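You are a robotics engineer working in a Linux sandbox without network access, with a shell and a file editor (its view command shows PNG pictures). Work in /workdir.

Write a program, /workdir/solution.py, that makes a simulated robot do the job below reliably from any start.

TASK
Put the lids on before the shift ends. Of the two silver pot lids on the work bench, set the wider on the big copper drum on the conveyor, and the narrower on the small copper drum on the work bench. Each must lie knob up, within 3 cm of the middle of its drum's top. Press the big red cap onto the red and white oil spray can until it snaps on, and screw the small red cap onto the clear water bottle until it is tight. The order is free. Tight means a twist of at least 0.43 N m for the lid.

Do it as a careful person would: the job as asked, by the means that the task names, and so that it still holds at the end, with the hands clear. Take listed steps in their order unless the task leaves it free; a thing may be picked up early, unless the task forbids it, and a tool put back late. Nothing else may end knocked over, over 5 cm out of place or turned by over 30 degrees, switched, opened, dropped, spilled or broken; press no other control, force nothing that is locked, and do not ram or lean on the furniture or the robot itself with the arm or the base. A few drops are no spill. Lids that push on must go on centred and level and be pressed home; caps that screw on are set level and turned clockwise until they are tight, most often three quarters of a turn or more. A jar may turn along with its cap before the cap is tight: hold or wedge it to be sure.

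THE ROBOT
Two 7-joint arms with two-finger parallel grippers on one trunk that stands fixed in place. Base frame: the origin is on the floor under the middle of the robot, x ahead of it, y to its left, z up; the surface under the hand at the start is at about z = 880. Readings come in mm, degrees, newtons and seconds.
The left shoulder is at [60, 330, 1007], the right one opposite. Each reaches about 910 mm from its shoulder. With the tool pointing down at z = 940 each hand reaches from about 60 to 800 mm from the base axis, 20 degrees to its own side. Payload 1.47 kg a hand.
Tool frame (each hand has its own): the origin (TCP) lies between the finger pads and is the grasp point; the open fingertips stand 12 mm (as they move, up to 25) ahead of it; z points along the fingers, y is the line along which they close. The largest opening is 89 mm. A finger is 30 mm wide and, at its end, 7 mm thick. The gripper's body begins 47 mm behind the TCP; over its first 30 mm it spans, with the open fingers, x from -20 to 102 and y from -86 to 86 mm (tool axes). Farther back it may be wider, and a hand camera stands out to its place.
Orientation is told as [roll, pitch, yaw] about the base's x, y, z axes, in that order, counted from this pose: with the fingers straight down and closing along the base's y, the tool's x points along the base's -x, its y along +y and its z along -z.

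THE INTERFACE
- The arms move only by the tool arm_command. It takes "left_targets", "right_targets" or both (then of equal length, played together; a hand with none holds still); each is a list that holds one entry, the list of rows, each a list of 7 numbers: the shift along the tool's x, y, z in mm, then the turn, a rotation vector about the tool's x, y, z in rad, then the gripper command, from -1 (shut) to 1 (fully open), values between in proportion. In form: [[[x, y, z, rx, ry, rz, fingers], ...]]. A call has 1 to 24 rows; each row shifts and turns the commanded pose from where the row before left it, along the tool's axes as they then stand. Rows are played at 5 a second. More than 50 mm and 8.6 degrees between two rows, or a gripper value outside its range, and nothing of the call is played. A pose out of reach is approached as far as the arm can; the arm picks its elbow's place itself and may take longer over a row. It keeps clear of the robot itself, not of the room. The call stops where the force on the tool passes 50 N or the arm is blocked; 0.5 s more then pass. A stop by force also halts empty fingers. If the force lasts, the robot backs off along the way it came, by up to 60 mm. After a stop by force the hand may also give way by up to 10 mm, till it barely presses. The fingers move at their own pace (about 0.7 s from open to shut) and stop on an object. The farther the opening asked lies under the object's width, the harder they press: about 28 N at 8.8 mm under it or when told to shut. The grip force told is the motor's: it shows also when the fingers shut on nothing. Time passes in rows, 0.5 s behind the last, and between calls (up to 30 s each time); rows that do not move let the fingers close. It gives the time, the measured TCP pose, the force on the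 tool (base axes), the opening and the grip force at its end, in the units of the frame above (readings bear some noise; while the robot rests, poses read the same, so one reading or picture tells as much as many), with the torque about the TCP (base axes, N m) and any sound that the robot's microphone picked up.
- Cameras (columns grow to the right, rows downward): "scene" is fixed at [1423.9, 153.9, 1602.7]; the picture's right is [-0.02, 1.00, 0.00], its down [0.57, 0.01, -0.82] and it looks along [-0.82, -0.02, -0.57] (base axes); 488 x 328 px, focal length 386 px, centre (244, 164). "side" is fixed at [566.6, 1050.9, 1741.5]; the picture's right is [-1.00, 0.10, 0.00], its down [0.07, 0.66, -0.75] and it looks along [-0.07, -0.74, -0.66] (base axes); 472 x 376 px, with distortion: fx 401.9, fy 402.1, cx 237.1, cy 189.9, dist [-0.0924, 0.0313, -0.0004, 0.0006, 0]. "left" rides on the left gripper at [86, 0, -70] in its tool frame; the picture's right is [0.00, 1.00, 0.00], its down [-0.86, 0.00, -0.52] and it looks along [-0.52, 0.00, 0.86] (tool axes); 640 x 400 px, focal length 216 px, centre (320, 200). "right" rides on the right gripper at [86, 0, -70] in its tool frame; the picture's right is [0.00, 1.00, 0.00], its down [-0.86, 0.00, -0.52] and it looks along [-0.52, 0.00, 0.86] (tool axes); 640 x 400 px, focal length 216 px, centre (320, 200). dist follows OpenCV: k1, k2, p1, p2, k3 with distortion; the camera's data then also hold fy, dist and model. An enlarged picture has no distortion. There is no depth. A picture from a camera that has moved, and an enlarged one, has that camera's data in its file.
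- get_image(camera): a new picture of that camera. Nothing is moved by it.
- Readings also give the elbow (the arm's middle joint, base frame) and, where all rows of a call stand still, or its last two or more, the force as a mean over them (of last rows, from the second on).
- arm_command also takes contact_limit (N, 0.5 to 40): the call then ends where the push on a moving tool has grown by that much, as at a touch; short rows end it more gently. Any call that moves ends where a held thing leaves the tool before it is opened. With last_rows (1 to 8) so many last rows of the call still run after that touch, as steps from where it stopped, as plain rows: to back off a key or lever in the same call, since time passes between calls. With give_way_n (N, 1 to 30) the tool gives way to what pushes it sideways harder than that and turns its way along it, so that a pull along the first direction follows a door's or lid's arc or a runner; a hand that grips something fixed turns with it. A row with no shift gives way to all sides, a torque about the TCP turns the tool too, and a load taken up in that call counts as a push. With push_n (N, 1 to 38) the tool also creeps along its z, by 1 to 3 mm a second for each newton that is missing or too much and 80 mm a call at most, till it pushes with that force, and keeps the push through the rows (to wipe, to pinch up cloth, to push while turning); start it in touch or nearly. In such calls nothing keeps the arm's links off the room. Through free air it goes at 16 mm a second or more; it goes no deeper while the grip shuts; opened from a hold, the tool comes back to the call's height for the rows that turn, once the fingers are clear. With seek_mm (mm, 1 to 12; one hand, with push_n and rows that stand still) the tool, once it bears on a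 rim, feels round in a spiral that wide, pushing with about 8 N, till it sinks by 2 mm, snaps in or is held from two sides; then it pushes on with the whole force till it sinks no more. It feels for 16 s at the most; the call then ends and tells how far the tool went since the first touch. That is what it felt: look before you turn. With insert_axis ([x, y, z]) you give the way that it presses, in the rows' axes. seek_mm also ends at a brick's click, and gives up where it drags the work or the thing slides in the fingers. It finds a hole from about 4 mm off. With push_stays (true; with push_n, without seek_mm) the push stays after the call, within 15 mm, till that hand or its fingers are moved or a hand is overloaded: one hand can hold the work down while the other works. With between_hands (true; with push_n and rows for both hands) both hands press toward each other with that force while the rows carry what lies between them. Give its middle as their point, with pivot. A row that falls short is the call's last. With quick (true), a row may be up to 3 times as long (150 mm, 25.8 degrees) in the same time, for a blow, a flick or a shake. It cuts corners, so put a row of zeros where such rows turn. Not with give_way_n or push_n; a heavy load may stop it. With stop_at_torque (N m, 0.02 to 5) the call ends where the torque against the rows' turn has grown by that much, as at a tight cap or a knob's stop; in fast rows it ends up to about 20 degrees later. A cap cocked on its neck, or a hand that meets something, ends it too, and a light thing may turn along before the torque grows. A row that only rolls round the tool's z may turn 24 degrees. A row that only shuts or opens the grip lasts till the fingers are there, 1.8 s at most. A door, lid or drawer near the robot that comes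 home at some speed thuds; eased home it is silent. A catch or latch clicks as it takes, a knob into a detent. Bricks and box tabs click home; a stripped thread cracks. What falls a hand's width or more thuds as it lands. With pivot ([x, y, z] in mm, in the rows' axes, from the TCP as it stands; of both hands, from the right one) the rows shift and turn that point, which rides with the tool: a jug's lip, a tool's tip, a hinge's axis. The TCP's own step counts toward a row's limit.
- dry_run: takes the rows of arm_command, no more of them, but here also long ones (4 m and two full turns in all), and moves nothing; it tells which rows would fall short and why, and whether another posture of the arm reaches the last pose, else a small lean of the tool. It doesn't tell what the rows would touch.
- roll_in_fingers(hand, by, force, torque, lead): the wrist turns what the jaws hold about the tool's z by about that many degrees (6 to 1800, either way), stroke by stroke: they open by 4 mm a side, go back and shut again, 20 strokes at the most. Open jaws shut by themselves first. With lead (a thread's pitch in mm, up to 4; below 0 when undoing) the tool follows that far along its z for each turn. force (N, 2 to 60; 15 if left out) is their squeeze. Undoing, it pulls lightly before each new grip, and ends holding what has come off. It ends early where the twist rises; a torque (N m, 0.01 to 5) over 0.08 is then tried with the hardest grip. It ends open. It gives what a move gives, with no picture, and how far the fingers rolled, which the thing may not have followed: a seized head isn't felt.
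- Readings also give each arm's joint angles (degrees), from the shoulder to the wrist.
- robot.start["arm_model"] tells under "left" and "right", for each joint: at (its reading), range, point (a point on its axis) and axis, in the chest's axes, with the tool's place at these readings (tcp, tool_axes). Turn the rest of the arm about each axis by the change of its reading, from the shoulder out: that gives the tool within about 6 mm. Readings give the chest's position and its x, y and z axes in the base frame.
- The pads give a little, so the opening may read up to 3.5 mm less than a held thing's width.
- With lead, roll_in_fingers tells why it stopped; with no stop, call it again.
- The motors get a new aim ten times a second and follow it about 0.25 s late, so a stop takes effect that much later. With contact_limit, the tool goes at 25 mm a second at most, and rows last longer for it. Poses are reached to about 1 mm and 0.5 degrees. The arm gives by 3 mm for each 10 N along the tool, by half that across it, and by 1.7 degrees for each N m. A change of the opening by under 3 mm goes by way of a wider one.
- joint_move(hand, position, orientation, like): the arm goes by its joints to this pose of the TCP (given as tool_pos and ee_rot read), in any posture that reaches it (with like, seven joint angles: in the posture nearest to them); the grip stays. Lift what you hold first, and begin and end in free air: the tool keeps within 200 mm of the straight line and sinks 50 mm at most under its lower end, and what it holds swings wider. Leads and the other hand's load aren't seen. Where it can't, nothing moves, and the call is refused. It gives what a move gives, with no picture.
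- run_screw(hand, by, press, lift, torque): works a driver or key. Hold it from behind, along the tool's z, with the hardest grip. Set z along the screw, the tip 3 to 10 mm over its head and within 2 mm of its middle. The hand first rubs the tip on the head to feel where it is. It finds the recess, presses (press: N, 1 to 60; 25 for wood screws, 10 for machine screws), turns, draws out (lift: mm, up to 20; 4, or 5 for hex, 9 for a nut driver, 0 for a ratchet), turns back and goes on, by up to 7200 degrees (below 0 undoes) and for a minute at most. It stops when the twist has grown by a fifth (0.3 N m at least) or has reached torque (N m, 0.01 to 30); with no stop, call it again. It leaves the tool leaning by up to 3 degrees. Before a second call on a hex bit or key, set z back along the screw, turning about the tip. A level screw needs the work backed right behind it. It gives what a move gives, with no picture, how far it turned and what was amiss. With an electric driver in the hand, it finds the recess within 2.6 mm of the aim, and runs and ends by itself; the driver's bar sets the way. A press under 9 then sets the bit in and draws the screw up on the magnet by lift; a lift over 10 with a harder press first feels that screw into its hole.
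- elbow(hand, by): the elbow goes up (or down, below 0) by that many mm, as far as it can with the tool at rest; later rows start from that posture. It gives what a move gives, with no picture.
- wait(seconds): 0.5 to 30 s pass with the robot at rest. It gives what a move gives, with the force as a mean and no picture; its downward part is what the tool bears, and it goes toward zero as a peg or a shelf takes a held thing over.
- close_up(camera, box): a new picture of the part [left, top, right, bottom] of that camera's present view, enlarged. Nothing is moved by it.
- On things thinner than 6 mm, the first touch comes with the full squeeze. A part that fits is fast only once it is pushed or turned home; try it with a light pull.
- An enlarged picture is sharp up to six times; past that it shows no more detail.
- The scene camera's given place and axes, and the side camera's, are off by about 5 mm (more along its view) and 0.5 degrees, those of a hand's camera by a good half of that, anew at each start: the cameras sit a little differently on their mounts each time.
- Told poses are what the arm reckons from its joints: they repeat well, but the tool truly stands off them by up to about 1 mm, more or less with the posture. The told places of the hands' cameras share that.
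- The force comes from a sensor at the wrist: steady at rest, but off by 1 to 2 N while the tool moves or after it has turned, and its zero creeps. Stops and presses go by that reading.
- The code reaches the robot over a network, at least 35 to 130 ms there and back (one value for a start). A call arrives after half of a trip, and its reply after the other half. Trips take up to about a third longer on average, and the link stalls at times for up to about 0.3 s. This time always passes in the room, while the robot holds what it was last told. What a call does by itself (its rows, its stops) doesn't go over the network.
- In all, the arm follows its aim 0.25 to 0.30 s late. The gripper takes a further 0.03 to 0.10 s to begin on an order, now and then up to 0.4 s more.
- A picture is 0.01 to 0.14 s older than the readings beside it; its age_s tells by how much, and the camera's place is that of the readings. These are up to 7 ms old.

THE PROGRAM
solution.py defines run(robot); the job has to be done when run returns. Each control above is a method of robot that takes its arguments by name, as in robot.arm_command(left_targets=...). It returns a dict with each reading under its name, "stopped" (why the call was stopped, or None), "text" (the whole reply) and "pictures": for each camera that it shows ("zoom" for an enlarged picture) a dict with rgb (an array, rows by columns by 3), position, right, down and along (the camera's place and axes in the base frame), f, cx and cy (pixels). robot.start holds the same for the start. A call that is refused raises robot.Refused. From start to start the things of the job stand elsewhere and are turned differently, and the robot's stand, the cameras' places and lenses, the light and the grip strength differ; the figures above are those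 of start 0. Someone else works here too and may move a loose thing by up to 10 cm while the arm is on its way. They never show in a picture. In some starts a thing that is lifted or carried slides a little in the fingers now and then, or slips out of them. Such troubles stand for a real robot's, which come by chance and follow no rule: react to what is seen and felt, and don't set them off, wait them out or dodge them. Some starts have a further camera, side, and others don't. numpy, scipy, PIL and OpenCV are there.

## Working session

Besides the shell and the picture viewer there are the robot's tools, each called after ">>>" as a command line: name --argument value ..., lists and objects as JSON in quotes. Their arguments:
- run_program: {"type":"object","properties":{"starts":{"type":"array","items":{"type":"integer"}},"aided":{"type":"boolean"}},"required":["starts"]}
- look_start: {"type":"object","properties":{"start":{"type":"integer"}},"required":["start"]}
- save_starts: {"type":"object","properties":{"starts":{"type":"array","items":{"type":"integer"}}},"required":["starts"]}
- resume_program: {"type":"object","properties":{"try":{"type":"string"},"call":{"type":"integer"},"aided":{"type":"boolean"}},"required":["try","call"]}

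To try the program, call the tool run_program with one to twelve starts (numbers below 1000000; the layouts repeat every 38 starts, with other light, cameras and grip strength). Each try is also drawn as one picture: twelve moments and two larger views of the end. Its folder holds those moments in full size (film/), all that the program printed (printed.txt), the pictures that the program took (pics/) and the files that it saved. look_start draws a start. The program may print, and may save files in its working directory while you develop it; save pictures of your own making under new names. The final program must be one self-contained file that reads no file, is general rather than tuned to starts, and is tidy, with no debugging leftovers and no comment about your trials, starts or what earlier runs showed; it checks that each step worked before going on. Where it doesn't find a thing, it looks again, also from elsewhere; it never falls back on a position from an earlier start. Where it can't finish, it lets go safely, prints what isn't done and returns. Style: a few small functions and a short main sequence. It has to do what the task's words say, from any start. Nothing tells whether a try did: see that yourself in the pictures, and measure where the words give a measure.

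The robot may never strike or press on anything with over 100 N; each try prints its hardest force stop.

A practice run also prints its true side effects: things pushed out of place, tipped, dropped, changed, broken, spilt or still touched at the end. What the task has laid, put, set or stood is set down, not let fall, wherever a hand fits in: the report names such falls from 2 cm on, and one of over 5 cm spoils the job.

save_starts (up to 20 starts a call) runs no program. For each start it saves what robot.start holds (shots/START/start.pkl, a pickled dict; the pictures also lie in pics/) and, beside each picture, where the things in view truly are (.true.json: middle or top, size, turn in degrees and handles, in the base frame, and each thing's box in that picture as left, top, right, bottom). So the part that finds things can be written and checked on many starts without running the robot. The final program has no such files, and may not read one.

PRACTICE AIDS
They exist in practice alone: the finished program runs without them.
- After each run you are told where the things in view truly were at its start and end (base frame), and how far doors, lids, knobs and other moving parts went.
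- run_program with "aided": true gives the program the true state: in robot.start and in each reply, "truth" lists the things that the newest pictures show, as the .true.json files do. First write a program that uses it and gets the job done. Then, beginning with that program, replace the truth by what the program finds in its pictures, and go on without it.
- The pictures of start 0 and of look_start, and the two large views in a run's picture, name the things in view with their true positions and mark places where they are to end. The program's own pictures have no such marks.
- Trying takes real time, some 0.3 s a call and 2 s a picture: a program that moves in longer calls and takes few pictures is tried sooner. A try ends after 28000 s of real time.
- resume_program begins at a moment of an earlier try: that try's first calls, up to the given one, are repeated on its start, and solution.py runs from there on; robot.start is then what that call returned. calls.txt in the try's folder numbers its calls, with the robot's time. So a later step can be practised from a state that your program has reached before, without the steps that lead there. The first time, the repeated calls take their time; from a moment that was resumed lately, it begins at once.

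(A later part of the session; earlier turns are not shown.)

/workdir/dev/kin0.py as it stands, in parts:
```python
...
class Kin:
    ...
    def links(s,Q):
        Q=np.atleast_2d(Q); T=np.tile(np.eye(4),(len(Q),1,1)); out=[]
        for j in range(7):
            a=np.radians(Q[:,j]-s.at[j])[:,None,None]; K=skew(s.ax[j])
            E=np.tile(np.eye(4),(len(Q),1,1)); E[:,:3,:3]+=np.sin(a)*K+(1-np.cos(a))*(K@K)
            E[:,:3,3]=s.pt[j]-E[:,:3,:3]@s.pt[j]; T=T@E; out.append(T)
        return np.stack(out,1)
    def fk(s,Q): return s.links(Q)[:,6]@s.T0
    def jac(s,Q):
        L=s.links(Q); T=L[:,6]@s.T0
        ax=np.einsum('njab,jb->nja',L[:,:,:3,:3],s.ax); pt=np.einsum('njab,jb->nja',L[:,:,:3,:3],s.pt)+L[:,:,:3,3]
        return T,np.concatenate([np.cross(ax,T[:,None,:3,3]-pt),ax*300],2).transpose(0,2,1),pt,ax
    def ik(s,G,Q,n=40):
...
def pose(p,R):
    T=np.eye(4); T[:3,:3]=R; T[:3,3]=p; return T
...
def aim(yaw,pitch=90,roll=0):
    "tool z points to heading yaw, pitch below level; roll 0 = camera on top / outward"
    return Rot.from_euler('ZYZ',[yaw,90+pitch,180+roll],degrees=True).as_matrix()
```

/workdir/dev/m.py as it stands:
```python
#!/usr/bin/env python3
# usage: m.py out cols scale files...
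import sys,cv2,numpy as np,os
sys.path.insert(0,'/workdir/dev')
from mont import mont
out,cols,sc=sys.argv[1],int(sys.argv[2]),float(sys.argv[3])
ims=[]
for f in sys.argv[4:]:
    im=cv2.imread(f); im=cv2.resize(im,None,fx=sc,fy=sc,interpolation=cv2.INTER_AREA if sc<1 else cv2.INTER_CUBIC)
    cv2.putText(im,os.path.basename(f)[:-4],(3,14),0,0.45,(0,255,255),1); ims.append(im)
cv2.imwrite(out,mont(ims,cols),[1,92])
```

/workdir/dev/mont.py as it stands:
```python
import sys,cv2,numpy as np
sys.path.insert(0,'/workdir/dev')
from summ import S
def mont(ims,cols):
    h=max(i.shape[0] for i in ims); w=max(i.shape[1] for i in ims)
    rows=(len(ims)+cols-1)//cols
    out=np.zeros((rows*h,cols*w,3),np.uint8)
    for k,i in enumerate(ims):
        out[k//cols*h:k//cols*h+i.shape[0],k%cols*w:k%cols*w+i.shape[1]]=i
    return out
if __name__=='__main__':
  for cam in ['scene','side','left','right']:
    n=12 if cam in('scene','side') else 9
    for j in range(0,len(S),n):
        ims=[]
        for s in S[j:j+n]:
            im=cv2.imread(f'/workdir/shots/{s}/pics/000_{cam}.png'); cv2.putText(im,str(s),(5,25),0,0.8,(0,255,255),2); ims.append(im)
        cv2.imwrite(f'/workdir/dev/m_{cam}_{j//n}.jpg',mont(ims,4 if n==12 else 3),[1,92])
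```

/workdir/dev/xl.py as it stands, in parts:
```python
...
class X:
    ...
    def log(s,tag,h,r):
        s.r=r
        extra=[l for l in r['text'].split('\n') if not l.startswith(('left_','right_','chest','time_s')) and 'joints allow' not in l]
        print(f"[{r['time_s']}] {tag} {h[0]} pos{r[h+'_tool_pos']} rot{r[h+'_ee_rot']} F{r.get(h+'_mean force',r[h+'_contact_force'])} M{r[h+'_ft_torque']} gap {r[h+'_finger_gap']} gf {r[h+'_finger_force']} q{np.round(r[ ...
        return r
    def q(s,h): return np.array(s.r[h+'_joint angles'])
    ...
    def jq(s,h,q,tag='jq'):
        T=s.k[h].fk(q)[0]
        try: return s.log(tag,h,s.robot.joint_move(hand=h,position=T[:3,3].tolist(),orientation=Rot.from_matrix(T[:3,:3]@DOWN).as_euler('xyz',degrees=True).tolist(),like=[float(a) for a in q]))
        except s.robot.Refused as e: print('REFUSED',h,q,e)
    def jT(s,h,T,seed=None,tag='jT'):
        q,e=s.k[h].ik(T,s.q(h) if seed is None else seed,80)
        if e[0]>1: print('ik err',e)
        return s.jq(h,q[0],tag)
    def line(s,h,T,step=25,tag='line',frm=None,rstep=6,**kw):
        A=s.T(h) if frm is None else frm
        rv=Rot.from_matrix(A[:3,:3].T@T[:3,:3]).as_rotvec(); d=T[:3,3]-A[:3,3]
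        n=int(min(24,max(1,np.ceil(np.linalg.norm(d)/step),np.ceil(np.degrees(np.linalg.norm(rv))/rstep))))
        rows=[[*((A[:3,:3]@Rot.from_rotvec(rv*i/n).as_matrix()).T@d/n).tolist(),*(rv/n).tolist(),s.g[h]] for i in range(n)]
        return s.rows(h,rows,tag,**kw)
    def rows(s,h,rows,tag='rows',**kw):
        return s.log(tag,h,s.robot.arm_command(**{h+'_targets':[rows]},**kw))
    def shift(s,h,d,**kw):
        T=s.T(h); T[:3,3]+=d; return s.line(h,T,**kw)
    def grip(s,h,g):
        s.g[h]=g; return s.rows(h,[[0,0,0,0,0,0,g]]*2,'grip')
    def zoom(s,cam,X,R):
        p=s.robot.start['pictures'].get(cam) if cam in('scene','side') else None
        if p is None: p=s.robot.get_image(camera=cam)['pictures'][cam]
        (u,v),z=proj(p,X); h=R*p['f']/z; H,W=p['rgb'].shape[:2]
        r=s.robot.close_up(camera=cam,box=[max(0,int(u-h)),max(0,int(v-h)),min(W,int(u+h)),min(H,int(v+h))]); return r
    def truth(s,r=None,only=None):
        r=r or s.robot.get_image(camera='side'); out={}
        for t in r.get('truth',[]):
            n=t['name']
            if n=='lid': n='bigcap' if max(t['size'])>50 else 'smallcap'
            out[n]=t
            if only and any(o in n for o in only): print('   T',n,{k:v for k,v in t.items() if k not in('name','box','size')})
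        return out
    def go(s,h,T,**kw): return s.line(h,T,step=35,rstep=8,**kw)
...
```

View /workdir/dev/v.jpg

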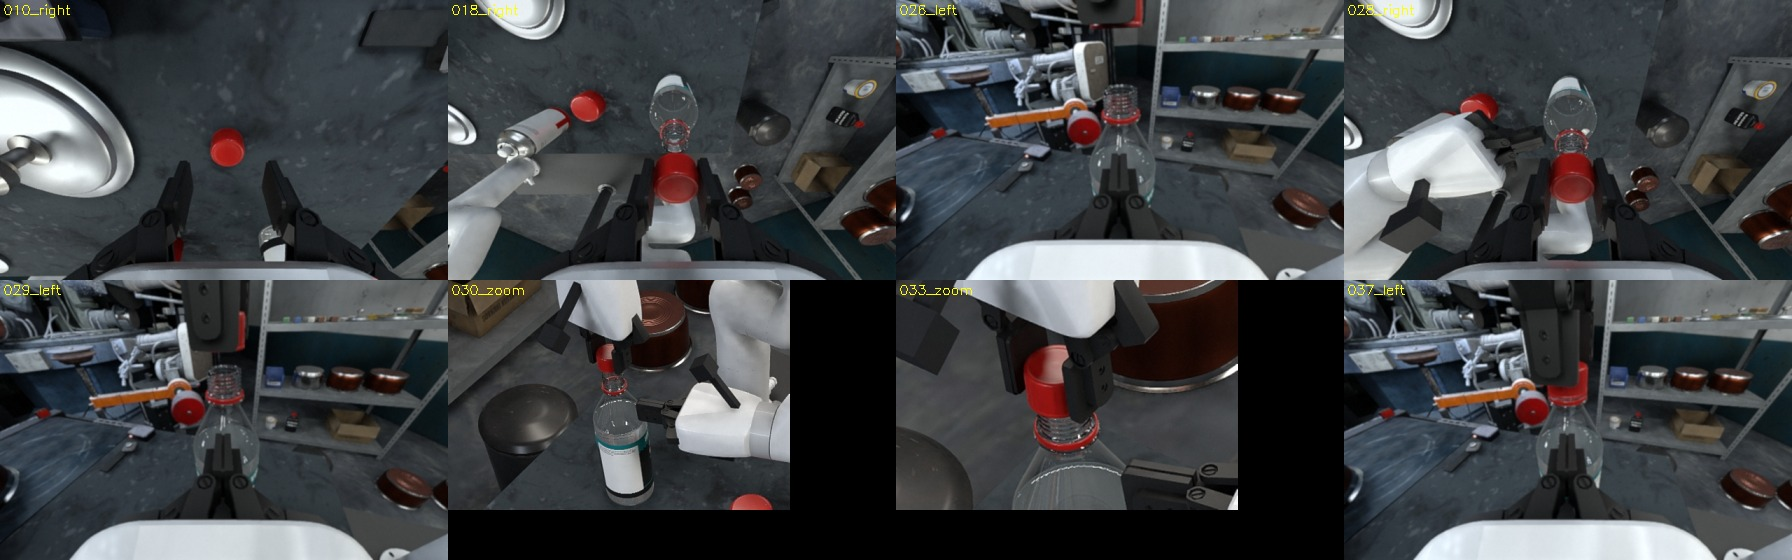

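```bash
cd /workdir
cat >> dev/kin0.py <<'E'
LINKS=[[(0,0,-110,56),(0,-8,0,56)],
 [(0,75,0,54),(0,75,115,52),(0,0,120,50),(0,0,190,48)],
 [(22,18,245,44),(52,25,293,50)],
 [(52,-20,293,48),(52,-68,293,50),(-25,-68,380,50),(-25,0,390,47),(-25,0,480,46)],
 [(-25,-20,510,42),(-25,-55,570,40),(-25,-58,635,44)],
 [(-25,-20,635,44),(-25,22,635,45),(-101,0,630,47),(-101,0,740,42)]]
HAND=[[(0,25,-110,34),(0,28,-72,26)],[(0,-25,-110,34),(0,-28,-72,26)],[(45,0,-115,12),(92,0,-80,26)],[(0,66,-62,22),(0,52,0,16)],[(0,-66,-62,22),(0,-52,0,16)]]
def chain(c):
    c=np.array(c,float); return np.unique(np.concatenate([np.linspace(a,b,int(np.linalg.norm((b-a)[:3])/45)+2) for a,b in zip(c,c[1:])]),axis=0)
def spheres(k,Q):
    L=k.links(Q); Z=np.linalg.inv(k.links(np.zeros(7))[0]); P=[];R=[]
    for j,c in enumerate(LINKS):
        c=chain(c); T=L[:,j]@Z[j]; P.append((c[:,:3]*[1,-np.sign(k.pt[0,1]),1]+k.pt[0])@T[:,:3,:3].transpose(0,2,1)+T[:,None,:3,3]); R.append(c[:,3])
    T=L[:,6]@k.T0
    for c in HAND:
        c=chain(c); P.append(c[:,:3]@T[:,:3,:3].transpose(0,2,1)+T[:,None,:3,3]); R.append(c[:,3])
    return np.concatenate(P,1),np.concatenate(R)
def clear(k,Q,obs):
    P,R=spheres(k,Q); obs=np.array(obs,float)
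    dr=np.linalg.norm(P[:,:,None,:2]-obs[:,:2],axis=-1)-obs[:,2]; dz=P[:,:,None,2]-obs[:,3]
    d=np.hypot(np.maximum(dr,0),np.maximum(dz,0))+np.minimum(np.maximum(dr,dz),0)-R[:,None]
    return np.minimum(d.min((1,2)),(P[:,4:,2]-R[4:]-880).min(1))
def trace(k,Q,G,n=30):
    A=k.fk(Q); rv=Rot.from_matrix(A[:,:3,:3].transpose(0,2,1)@G[:,:3,:3]).as_rotvec(); out=[];E=0
    for t in np.linspace(0,1,n+1)[1:]:
        T=A*(1-t)+G*t; T[:,:3,:3]=A[:,:3,:3]@Rot.from_rotvec(rv*t).as_matrix()
        Q,e=k.ik(T,Q,4); out.append(Q); E=np.maximum(E,e)
    return np.array(out),E
E
cat > dev/t2.py <<'E'
import sys; sys.path.insert(0,'/workdir/dev')
from kin0 import *; from summ import *
d=pickle.load(open('/workdir/shots/0/start.pkl','rb')); k=Kin(d,'left')
offs=np.arange(-70,71,10)
print('   ',' '.join(f'{o:4d}' for o in offs))
for s in S[:-1]:
    t=truth(s); b=np.array(t['rinse water bottle']['centre']); 
    obs=[[*t['penetrating oil can']['centre'][:2],33,1056],[*t['drum small top']['top'][:2],108,1000],[*t['metal lid']['centre'][:2],20,942],[*t['small pot lid']['centre'][:2],20,942]]
    h0=np.degrees(np.arctan2(b[1]-330,b[0]-60))
    Q=np.tile([0,-30,0,90,0,120,0.],(len(offs),1)); c=np.full(len(offs),999.);E=0
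    Rs=[aim(h0+o,6) for o in offs]; g=np.array([b[0],b[1],1015])
    u=np.array([np.cos(np.radians(h0)),np.sin(np.radians(h0)),0])
    for G in ([pose([60,330,1280]+400*u,aim(h0,45)) for R in Rs],[pose(g-60*R[:,2]+[0,0,150],R) for R in Rs],[pose(g-60*R[:,2],R) for R in Rs],[pose(g-4*R[:,2],R) for R in Rs]):
        P,e=trace(k,Q,np.array(G),15); Q=P[-1]; E=np.maximum(E,e)
        c=np.minimum(c,clear(k,P.reshape(-1,7),obs).reshape(len(P),-1).min(0))
    print(f'{s:2d} ',' '.join(f'{v:4.0f}' if e<2 else '   .' for v,e in zip(c,E)),f' h0={h0:.0f}')
    if s==2: print(Q[2:-2].round())
E
time python3 dev/t2.py; grep -n "2[48]\.[0-9] s" runs/009_start2/calls.txt
```

```text
     -70  -60  -50  -40  -30  -20  -10    0   10   20   30   40   50   60   70
 0   -27  -41  -58  -66  -57  -29  -25   -9   10   26   38   49   20    9   12  h0=-52
 1     4  -20  -47  -31  -49  -18   34    3   24   38   41   49   23   17   24  h0=-57
 2     .   11  -21  -39  -38  -51  -53    .  -24   22   42   44   26   30   43  h0=-62
[[  43.   39.    4.   83.   96.   64. -123.]
 [  45.   33.    6.   92.  107.   54. -130.]
 [  47.   30.    7.   97.  120.   44. -138.]
 [  50.   27.    8.   99.  136.   36. -149.]
 [  52.   26.    9.   99.  157.   30. -165.]
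 [  95.   50.  -50.  105.   -9.  -51.   41.]
 [ -83.  -47.  138.  106.   14.  -43.   21.]
 [ -69.  -58.  124.  103.   34.  -32.   21.]
 [ -57.  -78.  103.  100.   44.  -11.   35.]
 [ -55.  -91.   91.   96.   39.    9.   53.]
 [ -57.  -96.   84.   88.   31.   27.   65.]]
 3     .   54   62   29   16   30   33    .    9   38   43   41   28   36    .  h0=-63
 4    13   27   16  -20  -42  -27  -60  -77  -71  -41   -2   41   37   37   46  h0=-55
 6    22   31   36   41   47   55   64   38   38   38   39   -2  -42  -54  -52  h0=-65
 7     7  -12  -31  -30  -55  -66  -59  -46    .  -25   -5    9  -38  -49  -45  h0=-74
 8    73   61   26    2    6   11    .   44    .   38   39    9  -21  -21   -5  h0=-80
 9     .   66   34   -8  -43  -30  -58    .  -47  -36   -7   32   42   50    .  h0=-57
10    58   28   -6  -37  -29  -50  -60    .  -17    2   38   22  -25  -38  -35  h0=-67
11   -52  -58  -52   -2   45   73   73   73   33   38   38   25  -19  -27  -20  h0=-73
12   -25  -37  -52  -40  -59  -54  -50  -63  -44  -53  -41  -28  -14    0    8  h0=-56
13     .    .   73   59   20    3    7    .  -55  -56  -18   20   38    .    .  h0=-65
14   -51  -44  -56  -48  -51  -56  -41  -51  -45  -32  -17   -7  -39  -51  -49  h0=-64
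15   -38  -49  -37  -60  -26   21   65   73   35   38   38   19  -28  -40  -34  h0=-72
16    46   16  -14  -37  -28  -58  -36   15   16   35   38   20  -27  -40  -37  h0=-68
17    -4  -29  -46  -33  -61  -36   11   55   34   38   38   22  -24  -34  -27  h0=-73
18   -44   -6   18   33   48   68    .   73   25   38   38   19  -12  -12    1  h0=-76
19    54   22   -9  -35  -26  -58  -40  -52   13   28   40   19  -23  -36  -34  h0=-60
20    37   43   12   -7    3   10   15    .   31   38   41   42   23   26   40  h0=-63
21     .   50   16  -19  -42  -22  -57    .  -70  -24   11   42   28   35    .  h0=-62
22    37   19   -0  -11  -29  -54  -65  -55  -30  -11   -1   18   -2  -13  -12  h0=-49
23     .    .    .    .   36   51   26    .   39   43   42    .    .    .    .  h0=-72
24     .   28   12   -8  -22  -31  -58    .  -58  -36  -22  -12    8   26    .  h0=-62
25     3   -0   -2   -1   12   52  -30  -24  -35    0   27   19    4   -9  -23  h0=-44
26     2   14    9   40   73   73   73   38   35   38   39   37   -9  -23  -20  h0=-61
28     2  -21  -26  -49  -63  -32   -2    4   34   38   39   18  -27  -40  -38  h0=-64
29    41   31   17    4  -13  -33  -39  -52  -61  -62  -53  -38  -34  -14    3  h0=-54
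30     .    .  -66  -33  -57  -23   30    .   38   38   45   36   31   44    .  h0=-65
31     .    .   36   38   24   45   66    .   38   38   48   38   38    .    .  h0=-65
32     .  -41  -56  -50  -59  -49    0    .   15   38   44   48   32   36    .  h0=-59
33     .    .   52   16  -19  -29  -40    .  -39  -31  -17   15   42    .    .  h0=-58
34   -30  -15   32   73   37    .    .    .    .    .   51   23    1   -6   -4  h0=-39
35     .  -49  -61  -28  -52   -8   45    .   38   39   46   48   38   44    .  h0=-58
36   -42  -45  -62  -27   14   44    .   38   37   38   40   13  -27  -40  -38  h0=-60
37    23   -8  -42  -37  -50  -61  -22   21    .   23   38    1  -44  -56  -52  h0=-74
13:13 24.0 s arm_command
14:14 24.0 s get_image
15:15 28.2 s arm_command
real	0m4.160s
user	0m4.101s
sys	0m0.211s
```

```bash
cd /workdir && cat > solution.py <<'E'
import sys; sys.path.insert(0,'/workdir/dev')
from xl import *
def run(robot):
    x=X(robot); h='right'; k=x.k['left']; rng=np.random.default_rng(0)
    b=np.array([413,-323,1001.]); obs=[[339,-17,33,1056],[568,248,108,1000],[330,288,20,942],[604,-40,20,942]]
    g=np.array([b[0],b[1],1010]); home=np.array([0,-30,0,90,0,120,0.])
    res=[]
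    for hd in (-100,-70,-30):
        R=aim(hd,6); G=pose(g-4*R[:,2],R)
        Q,e=k.ik(G,rng.uniform([0,-60,-60,40,-120,-80,-120],[100,60,60,140,120,80,120],(100,7)))
        Q=Q[(e<0.5)&(np.minimum(Q-k.lim[:,0],k.lim[:,1]-Q).min(1)>15)]
        c=clear(k,Q,obs); q=Q[np.argmax(np.minimum(c,35)-0.1*np.abs(Q-home).sum(1))]
        P,e=trace(k,q[None],pose(g-70*R[:,2],R)[None]); P2,e=trace(k,P[-1],pose(g-70*R[:,2]+[0,0,150],R)[None])
        print(hd,q.round(),clear(k,q,obs),P2[-1].round())
        up=P2[-1,0]
        for t in (0.5,1) if hd!=-70 else (1,):
            w=home+(up-home)*t; print('want',w.round(),clear(k,np.linspace(x.q('left'),w,20),obs).min().round()); x.jq('left',w)
        if hd!=-30: x.jq('left',home)
    x.go('left',pose(g-70*R[:,2],R))
    x.truth(robot.get_image(camera='left'),['bottle'])
    x.line('left',G,contact_limit=5)
    x.truth(robot.get_image(camera='left'),['bottle'])
    x.grip('left',-1)
    t=x.truth(robot.get_image(camera='left'),['bottle'])
    b=np.array(t['rinse water bottle']['centre'])
    x.go(h,pose([b[0],b[1],1160],aim(0)))
    robot.get_image(camera=h); x.truth(robot.get_image(camera='left'),['smallcap','bottle'])
    x.shift(h,[0,0,-35],contact_limit=3)
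    x.truth(x.zoom('left',b+[0,0,120],40),['smallcap','bottle'])
    x.rows(h,[[0,0,0,0,0,0,-1]]*2,push_n=8,seek_mm=5)
    x.truth(x.zoom('left',b+[0,0,120],40),['smallcap','bottle'])
    x.rows(h,[[0,0,0,0,0,0.35,-1]]*3,push_n=6,stop_at_torque=0.6)
    x.truth(x.zoom('left',b+[0,0,120],40),['smallcap','bottle'])
    x.rows(h,[[0,0,0,0,0,0.35,-1]]*3,push_n=6,stop_at_torque=0.6)
    x.truth(x.zoom('left',b+[0,0,120],40),['smallcap','bottle'])
    x.log('roll',h,robot.roll_in_fingers(hand=h,by=1200,lead=3,torque=0.55))
    x.truth(robot.get_image(camera='left'),['smallcap','bottle'])
    x.grip(h,-1)
    for i in range(3):
        x.rows(h,[[0,0,0,0,0,0.02,-1]]*2+[[0,0,0,0,0,0,-1]]*2); print(x.r['left_ft_torque'])
    x.truth(robot.get_image(camera='left'),['smallcap','bottle'])
E
```

```text
(no output)
```

>>> resume_program --try "009_start2" --call 14 --aided true

```text
start 2: the program ran to its end; ended at 104 s after 35 calls; force stops 0; side effects: water bottle is still touched; water bottle/cap is still touched; picture: runs/010_start2/film.png
truly, at the start (base frame, mm): metal lid middle [604.0, -40.0, 911.0], turned 169.0 degrees; second copper drum top top [930.0, -160.0, 1024.0], turned 69.0 degrees; small pot lid middle [330.0, 288.0, 911.0], turned -68.0 degrees; drum small top top [568.0, 248.0, 1000.0], turned 45.0 degrees; penetrating oil can middle [339.0, -17.0, 961.0], turned -175.0 degrees; rinse water bottle middle [413.0, -323.0, 1001.0], turned -127.0 degrees; lid middle [380.0, -120.0, 903.0], turned -90.0 degrees; lid middle [600.0, -230.0, 891.0], turned -90.0 degrees; small copper drum middle [568.0, 248.0, 940.0], turned 85.0 degrees
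truly, at the end (base frame, mm): metal lid middle [604.0, -40.0, 911.0], turned 169.0 degrees; second copper drum top top [930.0, -160.0, 1024.0], turned 69.0 degrees; small pot lid middle [330.0, 288.0, 911.0], turned -68.0 degrees; drum small top top [568.0, 248.0, 1000.0], turned 45.0 degrees; penetrating oil can middle [339.0, -17.0, 961.0], turned -175.0 degrees; rinse water bottle middle [414.0, -323.0, 1002.0], turned -129.0 degrees; lid middle [413.0, -324.0, 1116.0], turned 3.0 degrees; lid middle [380.0, -120.0, 903.0], turned -90.0 degrees
q[-1, -24, 1, 113, 1, 90, -1]  ['the right tool went since the first touch: [-0.6, -3.1, 0.3]']
   T rinse water bottle {'centre': [414.0, -325.0, 1002.0], 'yaw': -127.0, 'tilt': 1, 'foot_top_z': [880.0, 1124.0]}
   T smallcap {'centre': [413.0, -326.0, 1119.0], 'yaw': -90.0, 'tilt': 1, 'foot_top_z': [1108.0, 1130.0]}
[73.0] rows r pos[411.8, -326.1, 1133.3] rot[-1.1, 0.3, 120.0] F[3.2, 5.5, 0.7] M[0.17, -0.13, 0.02] gap 34.3 gf 27.6 q[-12, -24, 9, 113, 4, 90, 56]  
   T rinse water bottle {'centre': [413.0, -325.0, 1002.0], 'yaw': -127.0, 'tilt': 1, 'foot_top_z': [880.0, 1124.0]}
   T smallcap {'centre': [412.0, -327.0, 1118.0], 'yaw': -150.0, 'tilt': 1, 'foot_top_z': [1107.0, 1129.0]}
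[74.3] rows r pos[412.0, -326.3, 1132.6] rot[-0.3, -0.2, 60.0] F[1.2, 5.8, 5.2] M[0.0, 0.26, 0.01] gap 34.3 gf 27.3 q[-23, -25, 17, 112, 7, 91, 113]  
   T rinse water bottle {'centre': [413.0, -325.0, 1002.0], 'yaw': -127.0, 'tilt': 1, 'foot_top_z': [880.0, 1124.0]}
   T smallcap {'centre': [412.0, -327.0, 1118.0], 'yaw': 150.0, 'tilt': 1, 'foot_top_z': [1106.0, 1129.0]}
[98.9] roll r pos[414.1, -324.1, 1132.5] rot[0.4, 0.2, 149.1] F[0.15, 0.24, 0.03] M[0.01, 0.02, -0.01] gap 51.5 gf 0.1 q[-6, -22, 5, 112, 2, 91, 30] the twist at the wrist rose to the torque asked for ['fingers rolled: 137.0', 'strokes: 3', 'stopped: the twist at the wrist rose to the torque asked for']
   T rinse water bottle {'centre': [414.0, -323.0, 1002.0], 'yaw': -128.0, 'tilt': 0, 'foot_top_z': [880.0, 1123.0]}
   T smallcap {'centre': [414.0, -323.0, 1116.0], 'yaw': 8.0, 'tilt': 0, 'foot_top_z': [1105.0, 1127.0]}
[100.2] grip r pos[414.4, -323.6, 1132.7] rot[0.3, 0.2, 149.2] F[0.49, 0.41, 0.22] M[-0.01, 0.02, 0.01] gap 34.3 gf 27.7 q[-6, -22, 5, 112, 2, 91, 30]  
[101.6] rows r pos[413.9, -324.0, 1132.7] rot[0.4, 0.3, 147.9] F[1.12, -0.1, 0.17] M[-0.06, 0.07, 0.55] gap 34.3 gf 28.2 q[-6, -23, 6, 112, 2, 91, 31]  
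[-0.05, -0.08, -0.49]
[103.0] rows r pos[414.1, -323.7, 1132.7] rot[0.6, 0.2, 146.0] F[0.86, -0.14, -0.02] M[-0.08, 0.12, 0.67] gap 34.3 gf 28.2 q[-6, -22, 6, 112, 2, 91, 33]  
[-0.09, -0.06, -0.59]
[104.3] rows r pos[413.6, -323.9, 1132.7] rot[0.5, 0.2, 143.6] F[0.58, -0.38, 0.34] M[-0.07, 0.13, 0.74] gap 34.3 gf 27.9 q[-7, -23, 6, 112, 2, 91, 35]  
[-0.03, -0.08, -0.7]
   T rinse water bottle {'centre': [414.0, -323.0, 1002.0], 'yaw': -129.0, 'tilt': 0, 'foot_top_z': [880.0, 1123.0]}
   T smallcap {'centre': [413.0, -324.0, 1116.0], 'yaw': 3.0, 'tilt': 0, 'foot_top_z': [1105.0, 1127.0]}
```

```bash
cd /workdir; head -31 runs/010_start2/printed.txt | cut -c1-200;  P=runs/010_start2/pics; ls $P/*.png | tr '\n' ' '; dev/m.py dev/v.jpg 3 0.9 $(ls $P/*.png | grep -v 000_ | sed -n '1p;3,5p;7p;9p')
```

```text
-100 [  27.   66.   32.   57. -105.  -46.   60.] [37.9] [[  23.   48.   28.   55. -111.  -53.   83.]]
want [ 12.   9.  14.  72. -56.  33.  42.] 73.0
REFUSED left [ 11.7   9.2  13.9  72.4 -55.7  33.3  41.6] it found no way there; nothing moved
want [  23.   48.   28.   55. -111.  -53.   83.] 73.0
[28.4] jq l pos[424.4, -254.8, 1167.2] rot[0.0, 83.9, 80.2] F[-2.4, 3.4, 0.1] M[0.05, 0.04, 0.35] gap 88.8 gf 0.1 q[23, 48, 28, 56, -111, -53, 83]  
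[32.6] jq l pos[292.9, 329.9, 1278.8] rot[0.1, 0.1, -179.9] F[-1.1, 3.9, 2.1] M[-0.46, -0.1, -0.07] gap 88.8 gf 0.1 q[0, -30, 0, 90, 0, 120, 0]  
-70 [  70.   27.  -12.  100.  160.   33. -158.] [-12.2] [[  71.    6.  -10.  103.  144.   16. -145.]]
want [  71.    6.  -10.  103.  144.   16. -145.] 73.0
[36.3] jq l pos[389.7, -257.5, 1166.7] rot[1.1, 84.3, 110.8] F[-1.9, 4.5, 0.2] M[0.07, 0.05, -0.06] gap 88.8 gf 0.1 q[69, 6, -8, 104, 144, 17, -145]  
[39.9] jq l pos[292.7, 330.5, 1278.9] rot[0.1, 0.1, -179.6] F[-0.9, 3.7, 1.9] M[-0.44, -0.08, -0.07] gap 88.8 gf 0.0 q[-1, -30, 0, 90, 0, 120, 0]  
-30 [-56. -80.  98. 103.  15.  -9.  65.] [60.] [[-41. -62.  86. 109.   8.  -0.  54.]]
want [-21. -46.  43. 100.   4.  60.  27.] 73.0
[42.5] jq l pos[387.6, 33.0, 1368.7] rot[-5.7, 60.0, 175.1] F[-0.8, 5.3, 0.5] M[-0.27, 0.04, -0.78] gap 88.8 gf 0.0 q[89, -22, -14, 95, -63, 87, 66]  
want [-41. -62.  86. 109.   8.  -0.  54.] 73.0
REFUSED left [-41.4 -61.7  86.5 109.3   8.4  -0.1  53.8] it found no way there; nothing moved
[46.0] line l pos[350.8, -289.0, 1017.6] rot[2.7, 84.0, 152.5] F[-0.3, 5.8, 0.3] M[0.06, 0.05, -0.84] gap 88.8 gf 0.1 q[89, 22, -15, 108, -114, 50, 139]  
   T rinse water bottle {'centre': [413.0, -323.0, 1001.0], 'yaw': -127.0, 'tilt': 0, 'foot_top_z': [880.0, 1123.0]}
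[49.3] line l pos[409.2, -320.7, 1010.5] rot[-2.6, 84.1, 147.2] F[-0.2, -0.5, 0.3] M[0.04, 0.05, 0.09] gap 88.8 gf 0.1 q[83, 31, -16, 96, -116, 43, 138]  
   T rinse water bottle {'centre': [413.0, -323.0, 1001.0], 'yaw': -127.0, 'tilt': 0, 'foot_top_z': [880.0, 1123.0]}
[51.3] grip l pos[408.7, -320.7, 1010.7] rot[-1.2, 84.2, 148.5] F[-0.97, -0.67, 0.28] M[-0.07, 0.03, 0.02] gap 71.0 gf 28.0 q[83, 31, -16, 96, -116, 43, 139]  
   T rinse water bottle {'centre': [413.0, -323.0, 1002.0], 'yaw': -127.0, 'tilt': 0, 'foot_top_z': [880.0, 1123.0]}
[52.1] line r pos[413.3, -322.6, 1160.1] rot[0.0, -0.1, -180.0] F[-0.1, -0.2, -0.6] M[0.03, -0.02, 0.0] gap 34.3 gf 27.8 q[-1, -21, 2, 106, 1, 95, 0]  
   T rinse water bottle {'centre': [414.0, -323.0, 1002.0], 'yaw': -127.0, 'tilt': 0, 'foot_top_z': [880.0, 1123.0]}
   T smallcap {'centre': [414.0, -323.0, 1145.0], 'yaw': -90.0, 'tilt': 0, 'foot_top_z': [1134.0, 1156.0]}
[54.3] line r pos[413.0, -323.1, 1133.5] rot[-0.1, 0.0, -180.0] F[0.2, 0.0, 0.4] M[-0.02, 0.04, 0.0] gap 34.3 gf 28.3 q[-1, -23, 2, 112, 1, 91, 0] stopped in row 2 (right hand): the force on the tool 
   T rinse water bottle {'centre': [414.0, -323.0, 1002.0], 'yaw': -127.0, 'tilt': 0, 'foot_top_z': [880.0, 1123.0]}
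   T smallcap {'centre': [414.0, -323.0, 1119.0], 'yaw': -90.0, 'tilt': 0, 'foot_top_z': [1108.0, 1130.0]}
[71.6] rows r pos[412.3, -326.2, 1133.8] rot[-0.9, 1.0, -179.7] F[-0.9, 0.84, 7.87] M[0.47, -0.14, 0.03] gap 34.3 gf 28.4 q[-1, -24, 1, 113, 1, 90, -1]  ['the right tool went since the first touch: [-
   T rinse water bottle {'centre': [414.0, -325.0, 1002.0], 'yaw': -127.0, 'tilt': 1, 'foot_top_z': [880.0, 1124.0]}
   T smallcap {'centre': [413.0, -326.0, 1119.0], 'yaw': -90.0, 'tilt': 1, 'foot_top_z': [1108.0, 1130.0]}
[73.0] rows r pos[411.8, -326.1, 1133.3] rot[-1.1, 0.3, 120.0] F[3.2, 5.5, 0.7] M[0.17, -0.13, 0.02] gap 34.3 gf 27.6 q[-12, -24, 9, 113, 4, 90, 56]  
runs/010_start2/pics/019_right.png runs/010_start2/pics/031_left.png runs/010_start2/pics/033_left.png runs/010_start2/pics/036_left.png runs/010_start2/pics/038_right.png runs/010_start2/pics/039_left.png runs/010_start2/pics/041_left.png runs/010_start2/pics/042_zoom.png runs/010_start2/pics/045_left.png runs/010_start2/pics/046_zoom.png runs/010_start2/pics/048_left.png runs/010_start2/pics/049_zoom.png runs/010_start2/pics/051_left.png runs/010_start2/pics/052_zoom.png runs/010_start2/pics/055_left.png runs/010_start2/pics/061_left.png 
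```

View /workdir/dev/v.jpg

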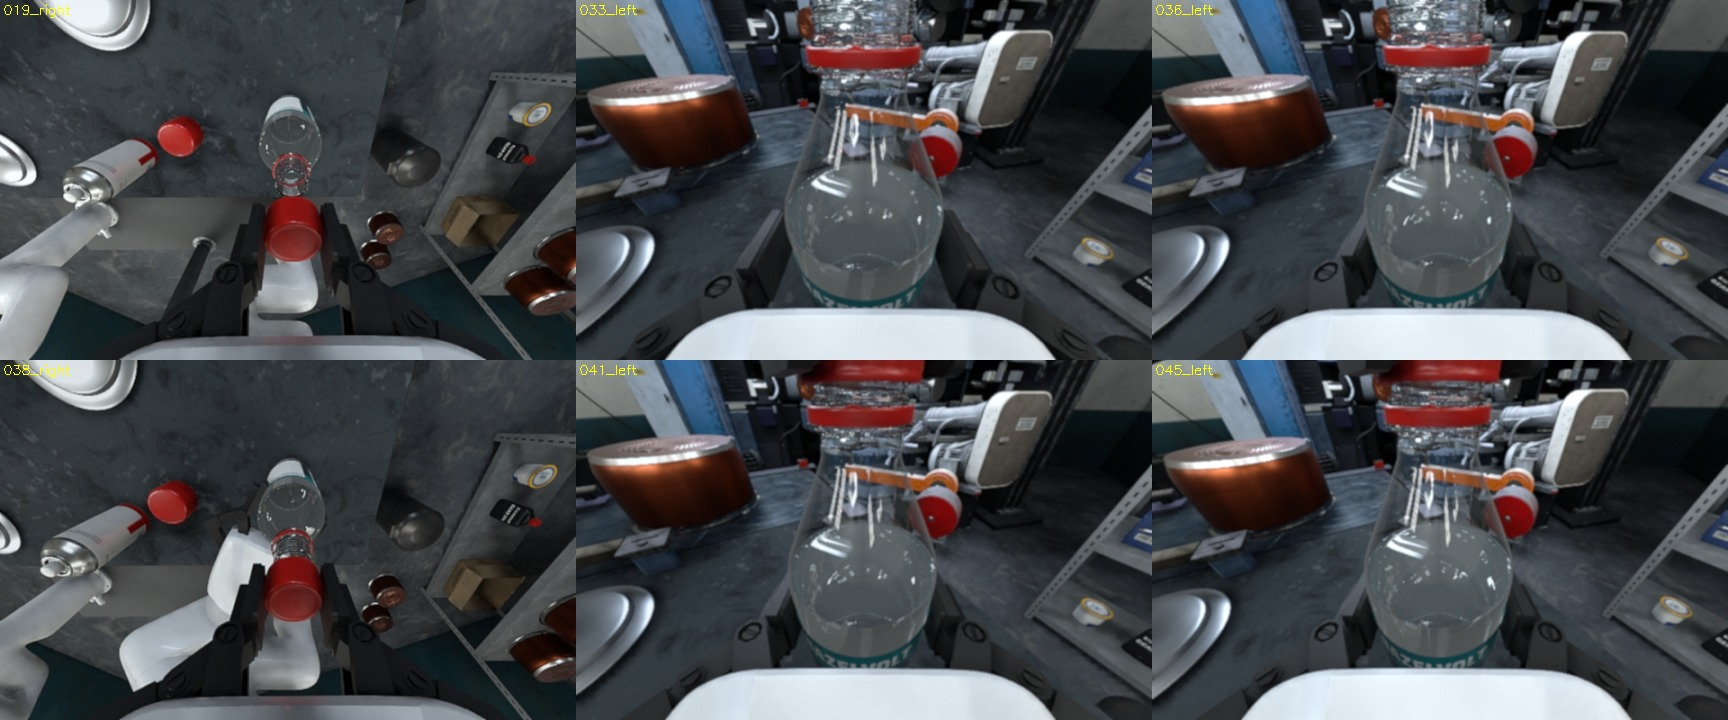

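```bash
cd /workdir
cat > solution.py <<'E'
import sys; sys.path.insert(0,'/workdir/dev')
from xl import *
import pickle
def P(v): return pose(v[:3],aim(v[3],v[4]))
def run(robot):
    x=X(robot); rec=[]; cur={}
    def path(h,b,parts=2):
        a=cur[h]; b=np.array(b,float); n=int(np.ceil(max(np.linalg.norm((b-a)[:3])/35,np.linalg.norm((b-a)[3:])/7)/parts))
        for i in range(parts):
            Ts=[P(v) for v in np.linspace(a+(b-a)*i/parts,a+(b-a)*(i+1)/parts,n+1)]
            rows=[]
            for A,B in zip(Ts,Ts[1:]):
                D=np.linalg.inv(A)@B; rows.append([*D[:3,3].tolist(),*Rot.from_matrix(D[:3,:3]).as_rotvec().tolist(),1])
            q0=x.q(h); x.rows(h,rows); rec.append((h,q0,Ts,x.q(h),x.T(h)))
        cur[h]=b
    def elb(h):
        q0=x.q(h); x.log('elbow',h,robot.elbow(hand=h,by=200)); rec.append((h,q0,None,x.q(h),x.T(h)))
    def ready(h):
        s=1 if h=='left' else -1
        cur[h]=np.array([380,430*s,1280,95*s,90.]); x.jT(h,P(cur[h]),[-17,-20,0,80,0,120,-80])
    ready('left'); ready('right')
    h='left'
    path(h,[400,50,1250,-20,60]); elb(h); path(h,[350,-290,1200,-30,6]); elb(h)
    path(h,[400,50,1250,-20,60]); ready(h)
    path(h,[400,50,1250,-70,60]); path(h,[420,-250,1200,-100,6]); elb(h)
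    path(h,[400,50,1250,-70,60]); ready(h)
    path(h,[450,300,1250,20,60]); path(h,[560,200,1150,20,25]); elb(h)
    path(h,[650,100,1200,-21,25]); path(h,[880,15,1130,-21,25]); path(h,[883,14,1090,-21,25],1); elb(h)
    path(h,[860,20,1160,-21,25],1); path(h,[650,100,1250,-21,40]); ready(h)
    pickle.dump(rec,open('rec.pkl','wb'))
E
```

```text
(no output)
```

>>> run_program --starts '[2]' --aided true

```text
start 2: the program ran to its end; ended at 69 s after 34 calls; force stops 0; side effects: none; picture: runs/011_start2/film.png
truly, at the start (base frame, mm): metal lid middle [604.0, -40.0, 911.0], turned 169.0 degrees; second copper drum top top [930.0, -160.0, 1024.0], turned 69.0 degrees; small pot lid middle [330.0, 288.0, 911.0], turned -68.0 degrees; drum small top top [568.0, 248.0, 1000.0], turned 45.0 degrees; penetrating oil can middle [339.0, -17.0, 961.0], turned -175.0 degrees; rinse water bottle middle [413.0, -323.0, 1001.0], turned -127.0 degrees; lid middle [380.0, -120.0, 903.0], turned -90.0 degrees; lid middle [600.0, -230.0, 891.0], turned -90.0 degrees; small copper drum middle [568.0, 248.0, 940.0], turned 85.0 degrees
truly, at the end (base frame, mm): metal lid middle [604.0, -40.0, 911.0], turned 169.0 degrees; second copper drum top top [930.0, -160.0, 1024.0], turned 69.0 degrees; small pot lid middle [330.0, 288.0, 911.0], turned -68.0 degrees; drum small top top [568.0, 248.0, 1000.0], turned 45.0 degrees; penetrating oil can middle [339.0, -17.0, 961.0], turned -175.0 degrees; rinse water bottle middle [413.0, -323.0, 1001.0], turned -127.0 degrees; small copper drum middle [568.0, 248.0, 940.0], turned 85.0 degrees; bolt middle [488.0, 550.0, 889.0], turned -90.0 degrees; sanding block middle [570.0, 470.0, 895.0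], turned -10.0 degrees
F[-0.9, 2.8, 1.5] M[-0.34, -0.08, -0.04] gap 88.8 gf 0.1 q[-39, -13, 16, 76, 4, 116, 74]  
[47.3] rows l pos[415.7, 364.4, 1265.7] rot[-0.2, 15.1, -122.5] F[-0.7, 3.9, 1.3] M[-0.52, -0.03, -0.17] gap 88.8 gf 0.0 q[-32, -22, 24, 89, -3, 101, 48]  
[49.1] rows l pos[450.5, 300.1, 1250.6] rot[-0.1, 30.1, -160.0] F[-0.6, 4.8, 1.2] M[-0.52, 0.03, -0.42] gap 88.8 gf 0.0 q[-18, -34, 19, 109, 0, 75, 20]  
[50.3] rows l pos[505.4, 249.8, 1200.5] rot[0.0, 47.1, -159.9] F[-0.5, 5.6, 1.0] M[-0.48, 0.1, -0.68] gap 88.8 gf 0.1 q[-22, -38, 31, 127, -5, 45, 33]  
[51.5] rows l pos[559.6, 199.8, 1150.2] rot[0.4, 64.9, -159.7] F[-0.3, 6.0, 0.2] M[-0.27, 0.04, -0.86] gap 88.8 gf 0.1 q[-43, -42, 55, 136, -15, 16, 54]  
[53.3] elbow l pos[560.7, 200.4, 1150.7] rot[0.6, 65.0, -159.6] F[-0.2, 5.9, 0.8] M[-0.28, 0.09, -0.86] gap 88.8 gf 0.1 q[8, -21, 15, 130, -69, 37, 90]  ['left hand out of reach, approached as far as the arm can: row 1']
[55.3] rows l pos[604.8, 150.8, 1175.0] rot[-0.5, 64.8, 179.0] F[-0.3, 5.6, 0.5] M[-0.23, 0.08, -0.86] gap 88.8 gf 0.1 q[10, -14, 7, 124, -66, 16, 73]  
[56.5] rows l pos[648.9, 100.1, 1199.6] rot[-0.2, 65.0, 159.0] F[-1.1, 5.6, 0.5] M[-0.21, 0.03, -0.76] gap 88.8 gf 0.1 q[34, -4, -14, 118, -9, 1, 8]  
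[57.9] rows l pos[765.5, 58.3, 1165.1] rot[0.0, 64.9, 159.1] F[-1.0, 5.4, 0.8] M[-0.2, 0.05, -0.74] gap 88.8 gf 0.1 q[31, 22, -10, 91, 17, 3, -14]  
[59.3] rows l pos[879.2, 15.7, 1133.0] rot[0.0, 65.1, 159.0] F[-0.8, 5.3, 1.8] M[-0.13, 0.17, -0.74] gap 88.8 gf 0.2 q[25, 57, -11, 39, 15, 20, -7]  
[60.3] rows l pos[883.0, 14.8, 1089.5] rot[0.0, 65.1, 159.1] F[-1.0, 5.3, 0.6] M[-0.18, 0.06, -0.73] gap 88.8 gf 0.1 q[26, 57, -9, 45, 16, 13, -9]  
[61.2] elbow l pos[883.1, 14.9, 1089.4] rot[-0.1, 65.0, 159.0] F[-1.3, 5.4, 0.4] M[-0.2, 0.0, -0.72] gap 88.8 gf 0.0 q[26, 57, -9, 45, 16, 13, -9]  ['left hand out of reach, approached as far as the arm can: row 1']
[62.5] rows l pos[859.9, 20.8, 1159.2] rot[-0.1, 65.0, 159.0] F[-1.4, 5.5, 0.5] M[-0.21, 0.01, -0.74] gap 88.8 gf 0.0 q[27, 48, -11, 50, 15, 18, -8]  
[64.7] rows l pos[755.4, 59.7, 1203.9] rot[-0.1, 57.4, 158.9] F[-1.0, 5.1, 0.7] M[-0.25, 0.04, -0.65] gap 88.8 gf 0.0 q[33, 20, -15, 82, 10, 21, -6]  
[66.3] rows l pos[650.0, 100.0, 1249.2] rot[-0.2, 50.2, 158.9] F[-1.3, 5.4, 1.0] M[-0.36, 0.02, -0.62] gap 88.8 gf 0.1 q[38, -1, -16, 96, -1, 35, 1]  
[68.8] jT l pos[380.2, 429.5, 1280.4] rot[0.1, 0.1, -85.0] F[-1.2, 2.5, 1.1] M[-0.31, -0.1, -0.05] gap 88.8 gf 0.1 q[-42, -14, 18, 76, 5, 117, 73]
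```

```bash
cd /workdir; grep -E "jT|REFUSED" runs/011_start2/printed.txt | sed 's/F\[.*gf//' ; cat > dev/t3.py <<'E'
import sys; sys.path.insert(0,'/workdir/dev')
from kin0 import *; from summ import *
d=pickle.load(open('/workdir/shots/2/start.pkl','rb')); k=Kin(d,'left')
np.set_printoptions(precision=1,suppress=True,linewidth=200)
for h,q0,Ts,q1,T1 in pickle.load(open('/workdir/runs/011_start2/rec.pkl','rb')):
    if Ts is None:
        print('elbow',q0.round(),q1.round(),k.jac(q0)[2][0,3],k.jac(q1)[2][0,3]); continue
    q=q0[None]
    for T in Ts[1:]: q=trace(k,q,T[None],4)[0][-1]
    print(q1.round(),(q[0]-q1).round(),np.linalg.norm(spheres(k,q)[0]-spheres(k,q1)[0],axis=-1).max().round(),T1[:3,3]-Ts[-1][:3,3])
E
python3 dev/t3.py
```

```text
[4.9] jT l pos[379.7, 430.2, 1280.0] rot[0.2, -0.1, -85.1]  0.1 q[-39, -13, 16, 76, 4, 117, 73]  
[9.4] jT r pos[380.7, -430.2, 1279.5] rot[0.0, 0.0, 84.9]  0.0 q[-41, -13, 18, 76, 4, 117, 73]  
[27.6] jT l pos[379.9, 429.7, 1280.1] rot[0.1, -0.1, -85.2]  0.0 q[-42, -14, 18, 76, 5, 117, 73]  
[45.5] jT l pos[380.5, 430.1, 1280.7] rot[0.3, -0.1, -84.8]  0.1 q[-39, -13, 16, 76, 4, 116, 74]  
[68.8] jT l pos[380.2, 429.5, 1280.4] rot[0.1, 0.1, -85.0]  0.1 q[-42, -14, 18, 76, 5, 117, 73]  
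[-23. -27.  29.  91.   3. 102.  43.] [ 2.  0. -1.  0. -1. -0.  1.] 4.0 [ 0.2 -0.1 -0.4]
[ -3. -30.  32. 103.  11.  72.   9.] [ 1. -0. -0.  0. -0. -0.  0.] 1.0 [ 0.1  0.  -0.1]
elbow [ -3. -30.  32. 103.  11.  72.   9.] [  6. -27.  26. 104.   6.  71.  13.] [ -43.6  296.1 1284.1] [ -33.5  316.8 1289.4]
[ -3. -30.  53. 116.  -6.  32.  36.] [-0. -0.  0.  0.  1. -0. -0.] 2.0 [-0.3  0.3  0.2]
[  36.   13.   44.   99. -106.   53.  108.] [-77. -69.  40.   7.  97. -50. -44.] 268.0 [1.4 0.7 0.9]
elbow [  36.   13.   44.   99. -106.   53.  108.] [  36.   13.   44.   99. -106.   53.  108.] [ 121.6  239.  1283.9] [ 121.2  239.2 1284. ]
[ 32. -18.  27. 114. -38.  38.  58.] [ 1.  0. -1. -0. -0.  0.  0.] 2.0 [ 0.3 -0.8  0.1]
[ 39. -23.   5. 104. -10.  72.  24.] [-1. -0.  1. -0.  0. -0. -0.] 2.0 [-0.4 -0.6  0.1]
[-18. -30.  23.  95.   7.  98.  17.] [ 0. -0. -0.  0.  0.  0. -0.] 2.0 [ 0.2 -0.1 -0.3]
[ 10. -22.  14. 100.  27.  80. -46.] [-1.  0.  1. -0.  0.  0. -0.] 3.0 [0.  0.8 0.4]
[ 22. -13.  15. 110.  56.  52. -71.] [-1.  0.  1. -0.  0.  0. -0.] 1.0 [-0.3  0.3  0. ]
[  28.   13.   19.   95.   92.   52. -108.] [-0.  0.  0. -0. -1.  0.  0.] 2.0 [-0.3  0.9  1.2]
elbow [  28.   13.   19.   95.   92.   52. -108.] [  28.   13.   19.   96.   92.   52. -108.] [ 153.4  260.1 1281.1] [ 153.4  260.1 1281.1]
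[ 22. -13.  15. 109.  56.  52. -71.] [ 0. -0.  0.  0.  0. -0. -0.] 2.0 [ 0.5  0.  -0.1]
[ 10. -21.  14. 100.  26.  79. -46.] [ 2. -0. -1.  0. -0. -0.  0.] 3.0 [0.5 0.  0. ]
[-32. -22.  24.  89.  -3. 101.  48.] [ 3.  0. -2.  0. -1. -0.  1.] 5.0 [ 0.7 -0.6  0.7]
[-18. -34.  19. 109.   0.  75.  20.] [-0. -0.  0.  0.  0. -0. -0.] 2.0 [0.5 0.1 0.6]
[-22. -38.  31. 127.  -5.  45.  33.] [ 0. -0. -0.  1.  0. -1. -0.] 3.0 [ 0.4 -0.2  0.5]
[-43. -42.  55. 136. -15.  16.  54.] [ 0.  0. -0. -0. -2.  0.  1.] 3.0 [-0.4 -0.2  0.2]
elbow [-43. -42.  55. 136. -15.  16.  54.] [  8. -21.  15. 130. -69.  37.  90.] [ -39.   179.  1243.8] [   1.1  324.8 1298.9]
[ 10. -14.   7. 124. -66.  16.  73.] [ 0.  0. -0. -0. -1.  0.  1.] 2.0 [-0.2  0.8  0. ]
[ 34.  -4. -14. 118.  -9.   1.   8.] [ 1.  0. -1. -0.  1.  0. -1.] 2.0 [-1.1  0.1 -0.4]
[ 31.  22. -10.  91.  17.   3. -14.] [-3. -0.  3.  0. -5. -0.  4.] 6.0 [0.5 0.8 0.1]
[ 25.  57. -11.  39.  15.  20.  -7.] [ 0.  0. -0. -0.  1.  0. -0.] 3.0 [-0.8  0.7  3. ]
[26. 57. -9. 45. 16. 13. -9.] [ 0.  0. -0. -0.  0.  0. -0.] 1.0 [ 0.   0.8 -0.5]
elbow [26. 57. -9. 45. 16. 13. -9.] [26. 57. -9. 45. 16. 13. -9.] [ 311.7  219.2 1121.4] [ 311.7  219.3 1121.4]
[ 27.  48. -11.  50.  15.  18.  -8.] [ 0.  0. -0. -1.  0.  0. -0.] 1.0 [-0.1  0.8 -0.8]
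[ 33.  20. -15.  82.  10.  21.  -6.] [ 0. -0. -1.  0.  0.  0. -0.] 1.0 [ 0.4 -0.3 -1.1]
[ 38.  -1. -16.  96.  -1.  35.   1.] [ 1.  0. -1. -0.  0.  0. -0.] 1.0 [ 0.   0.  -0.8]
```

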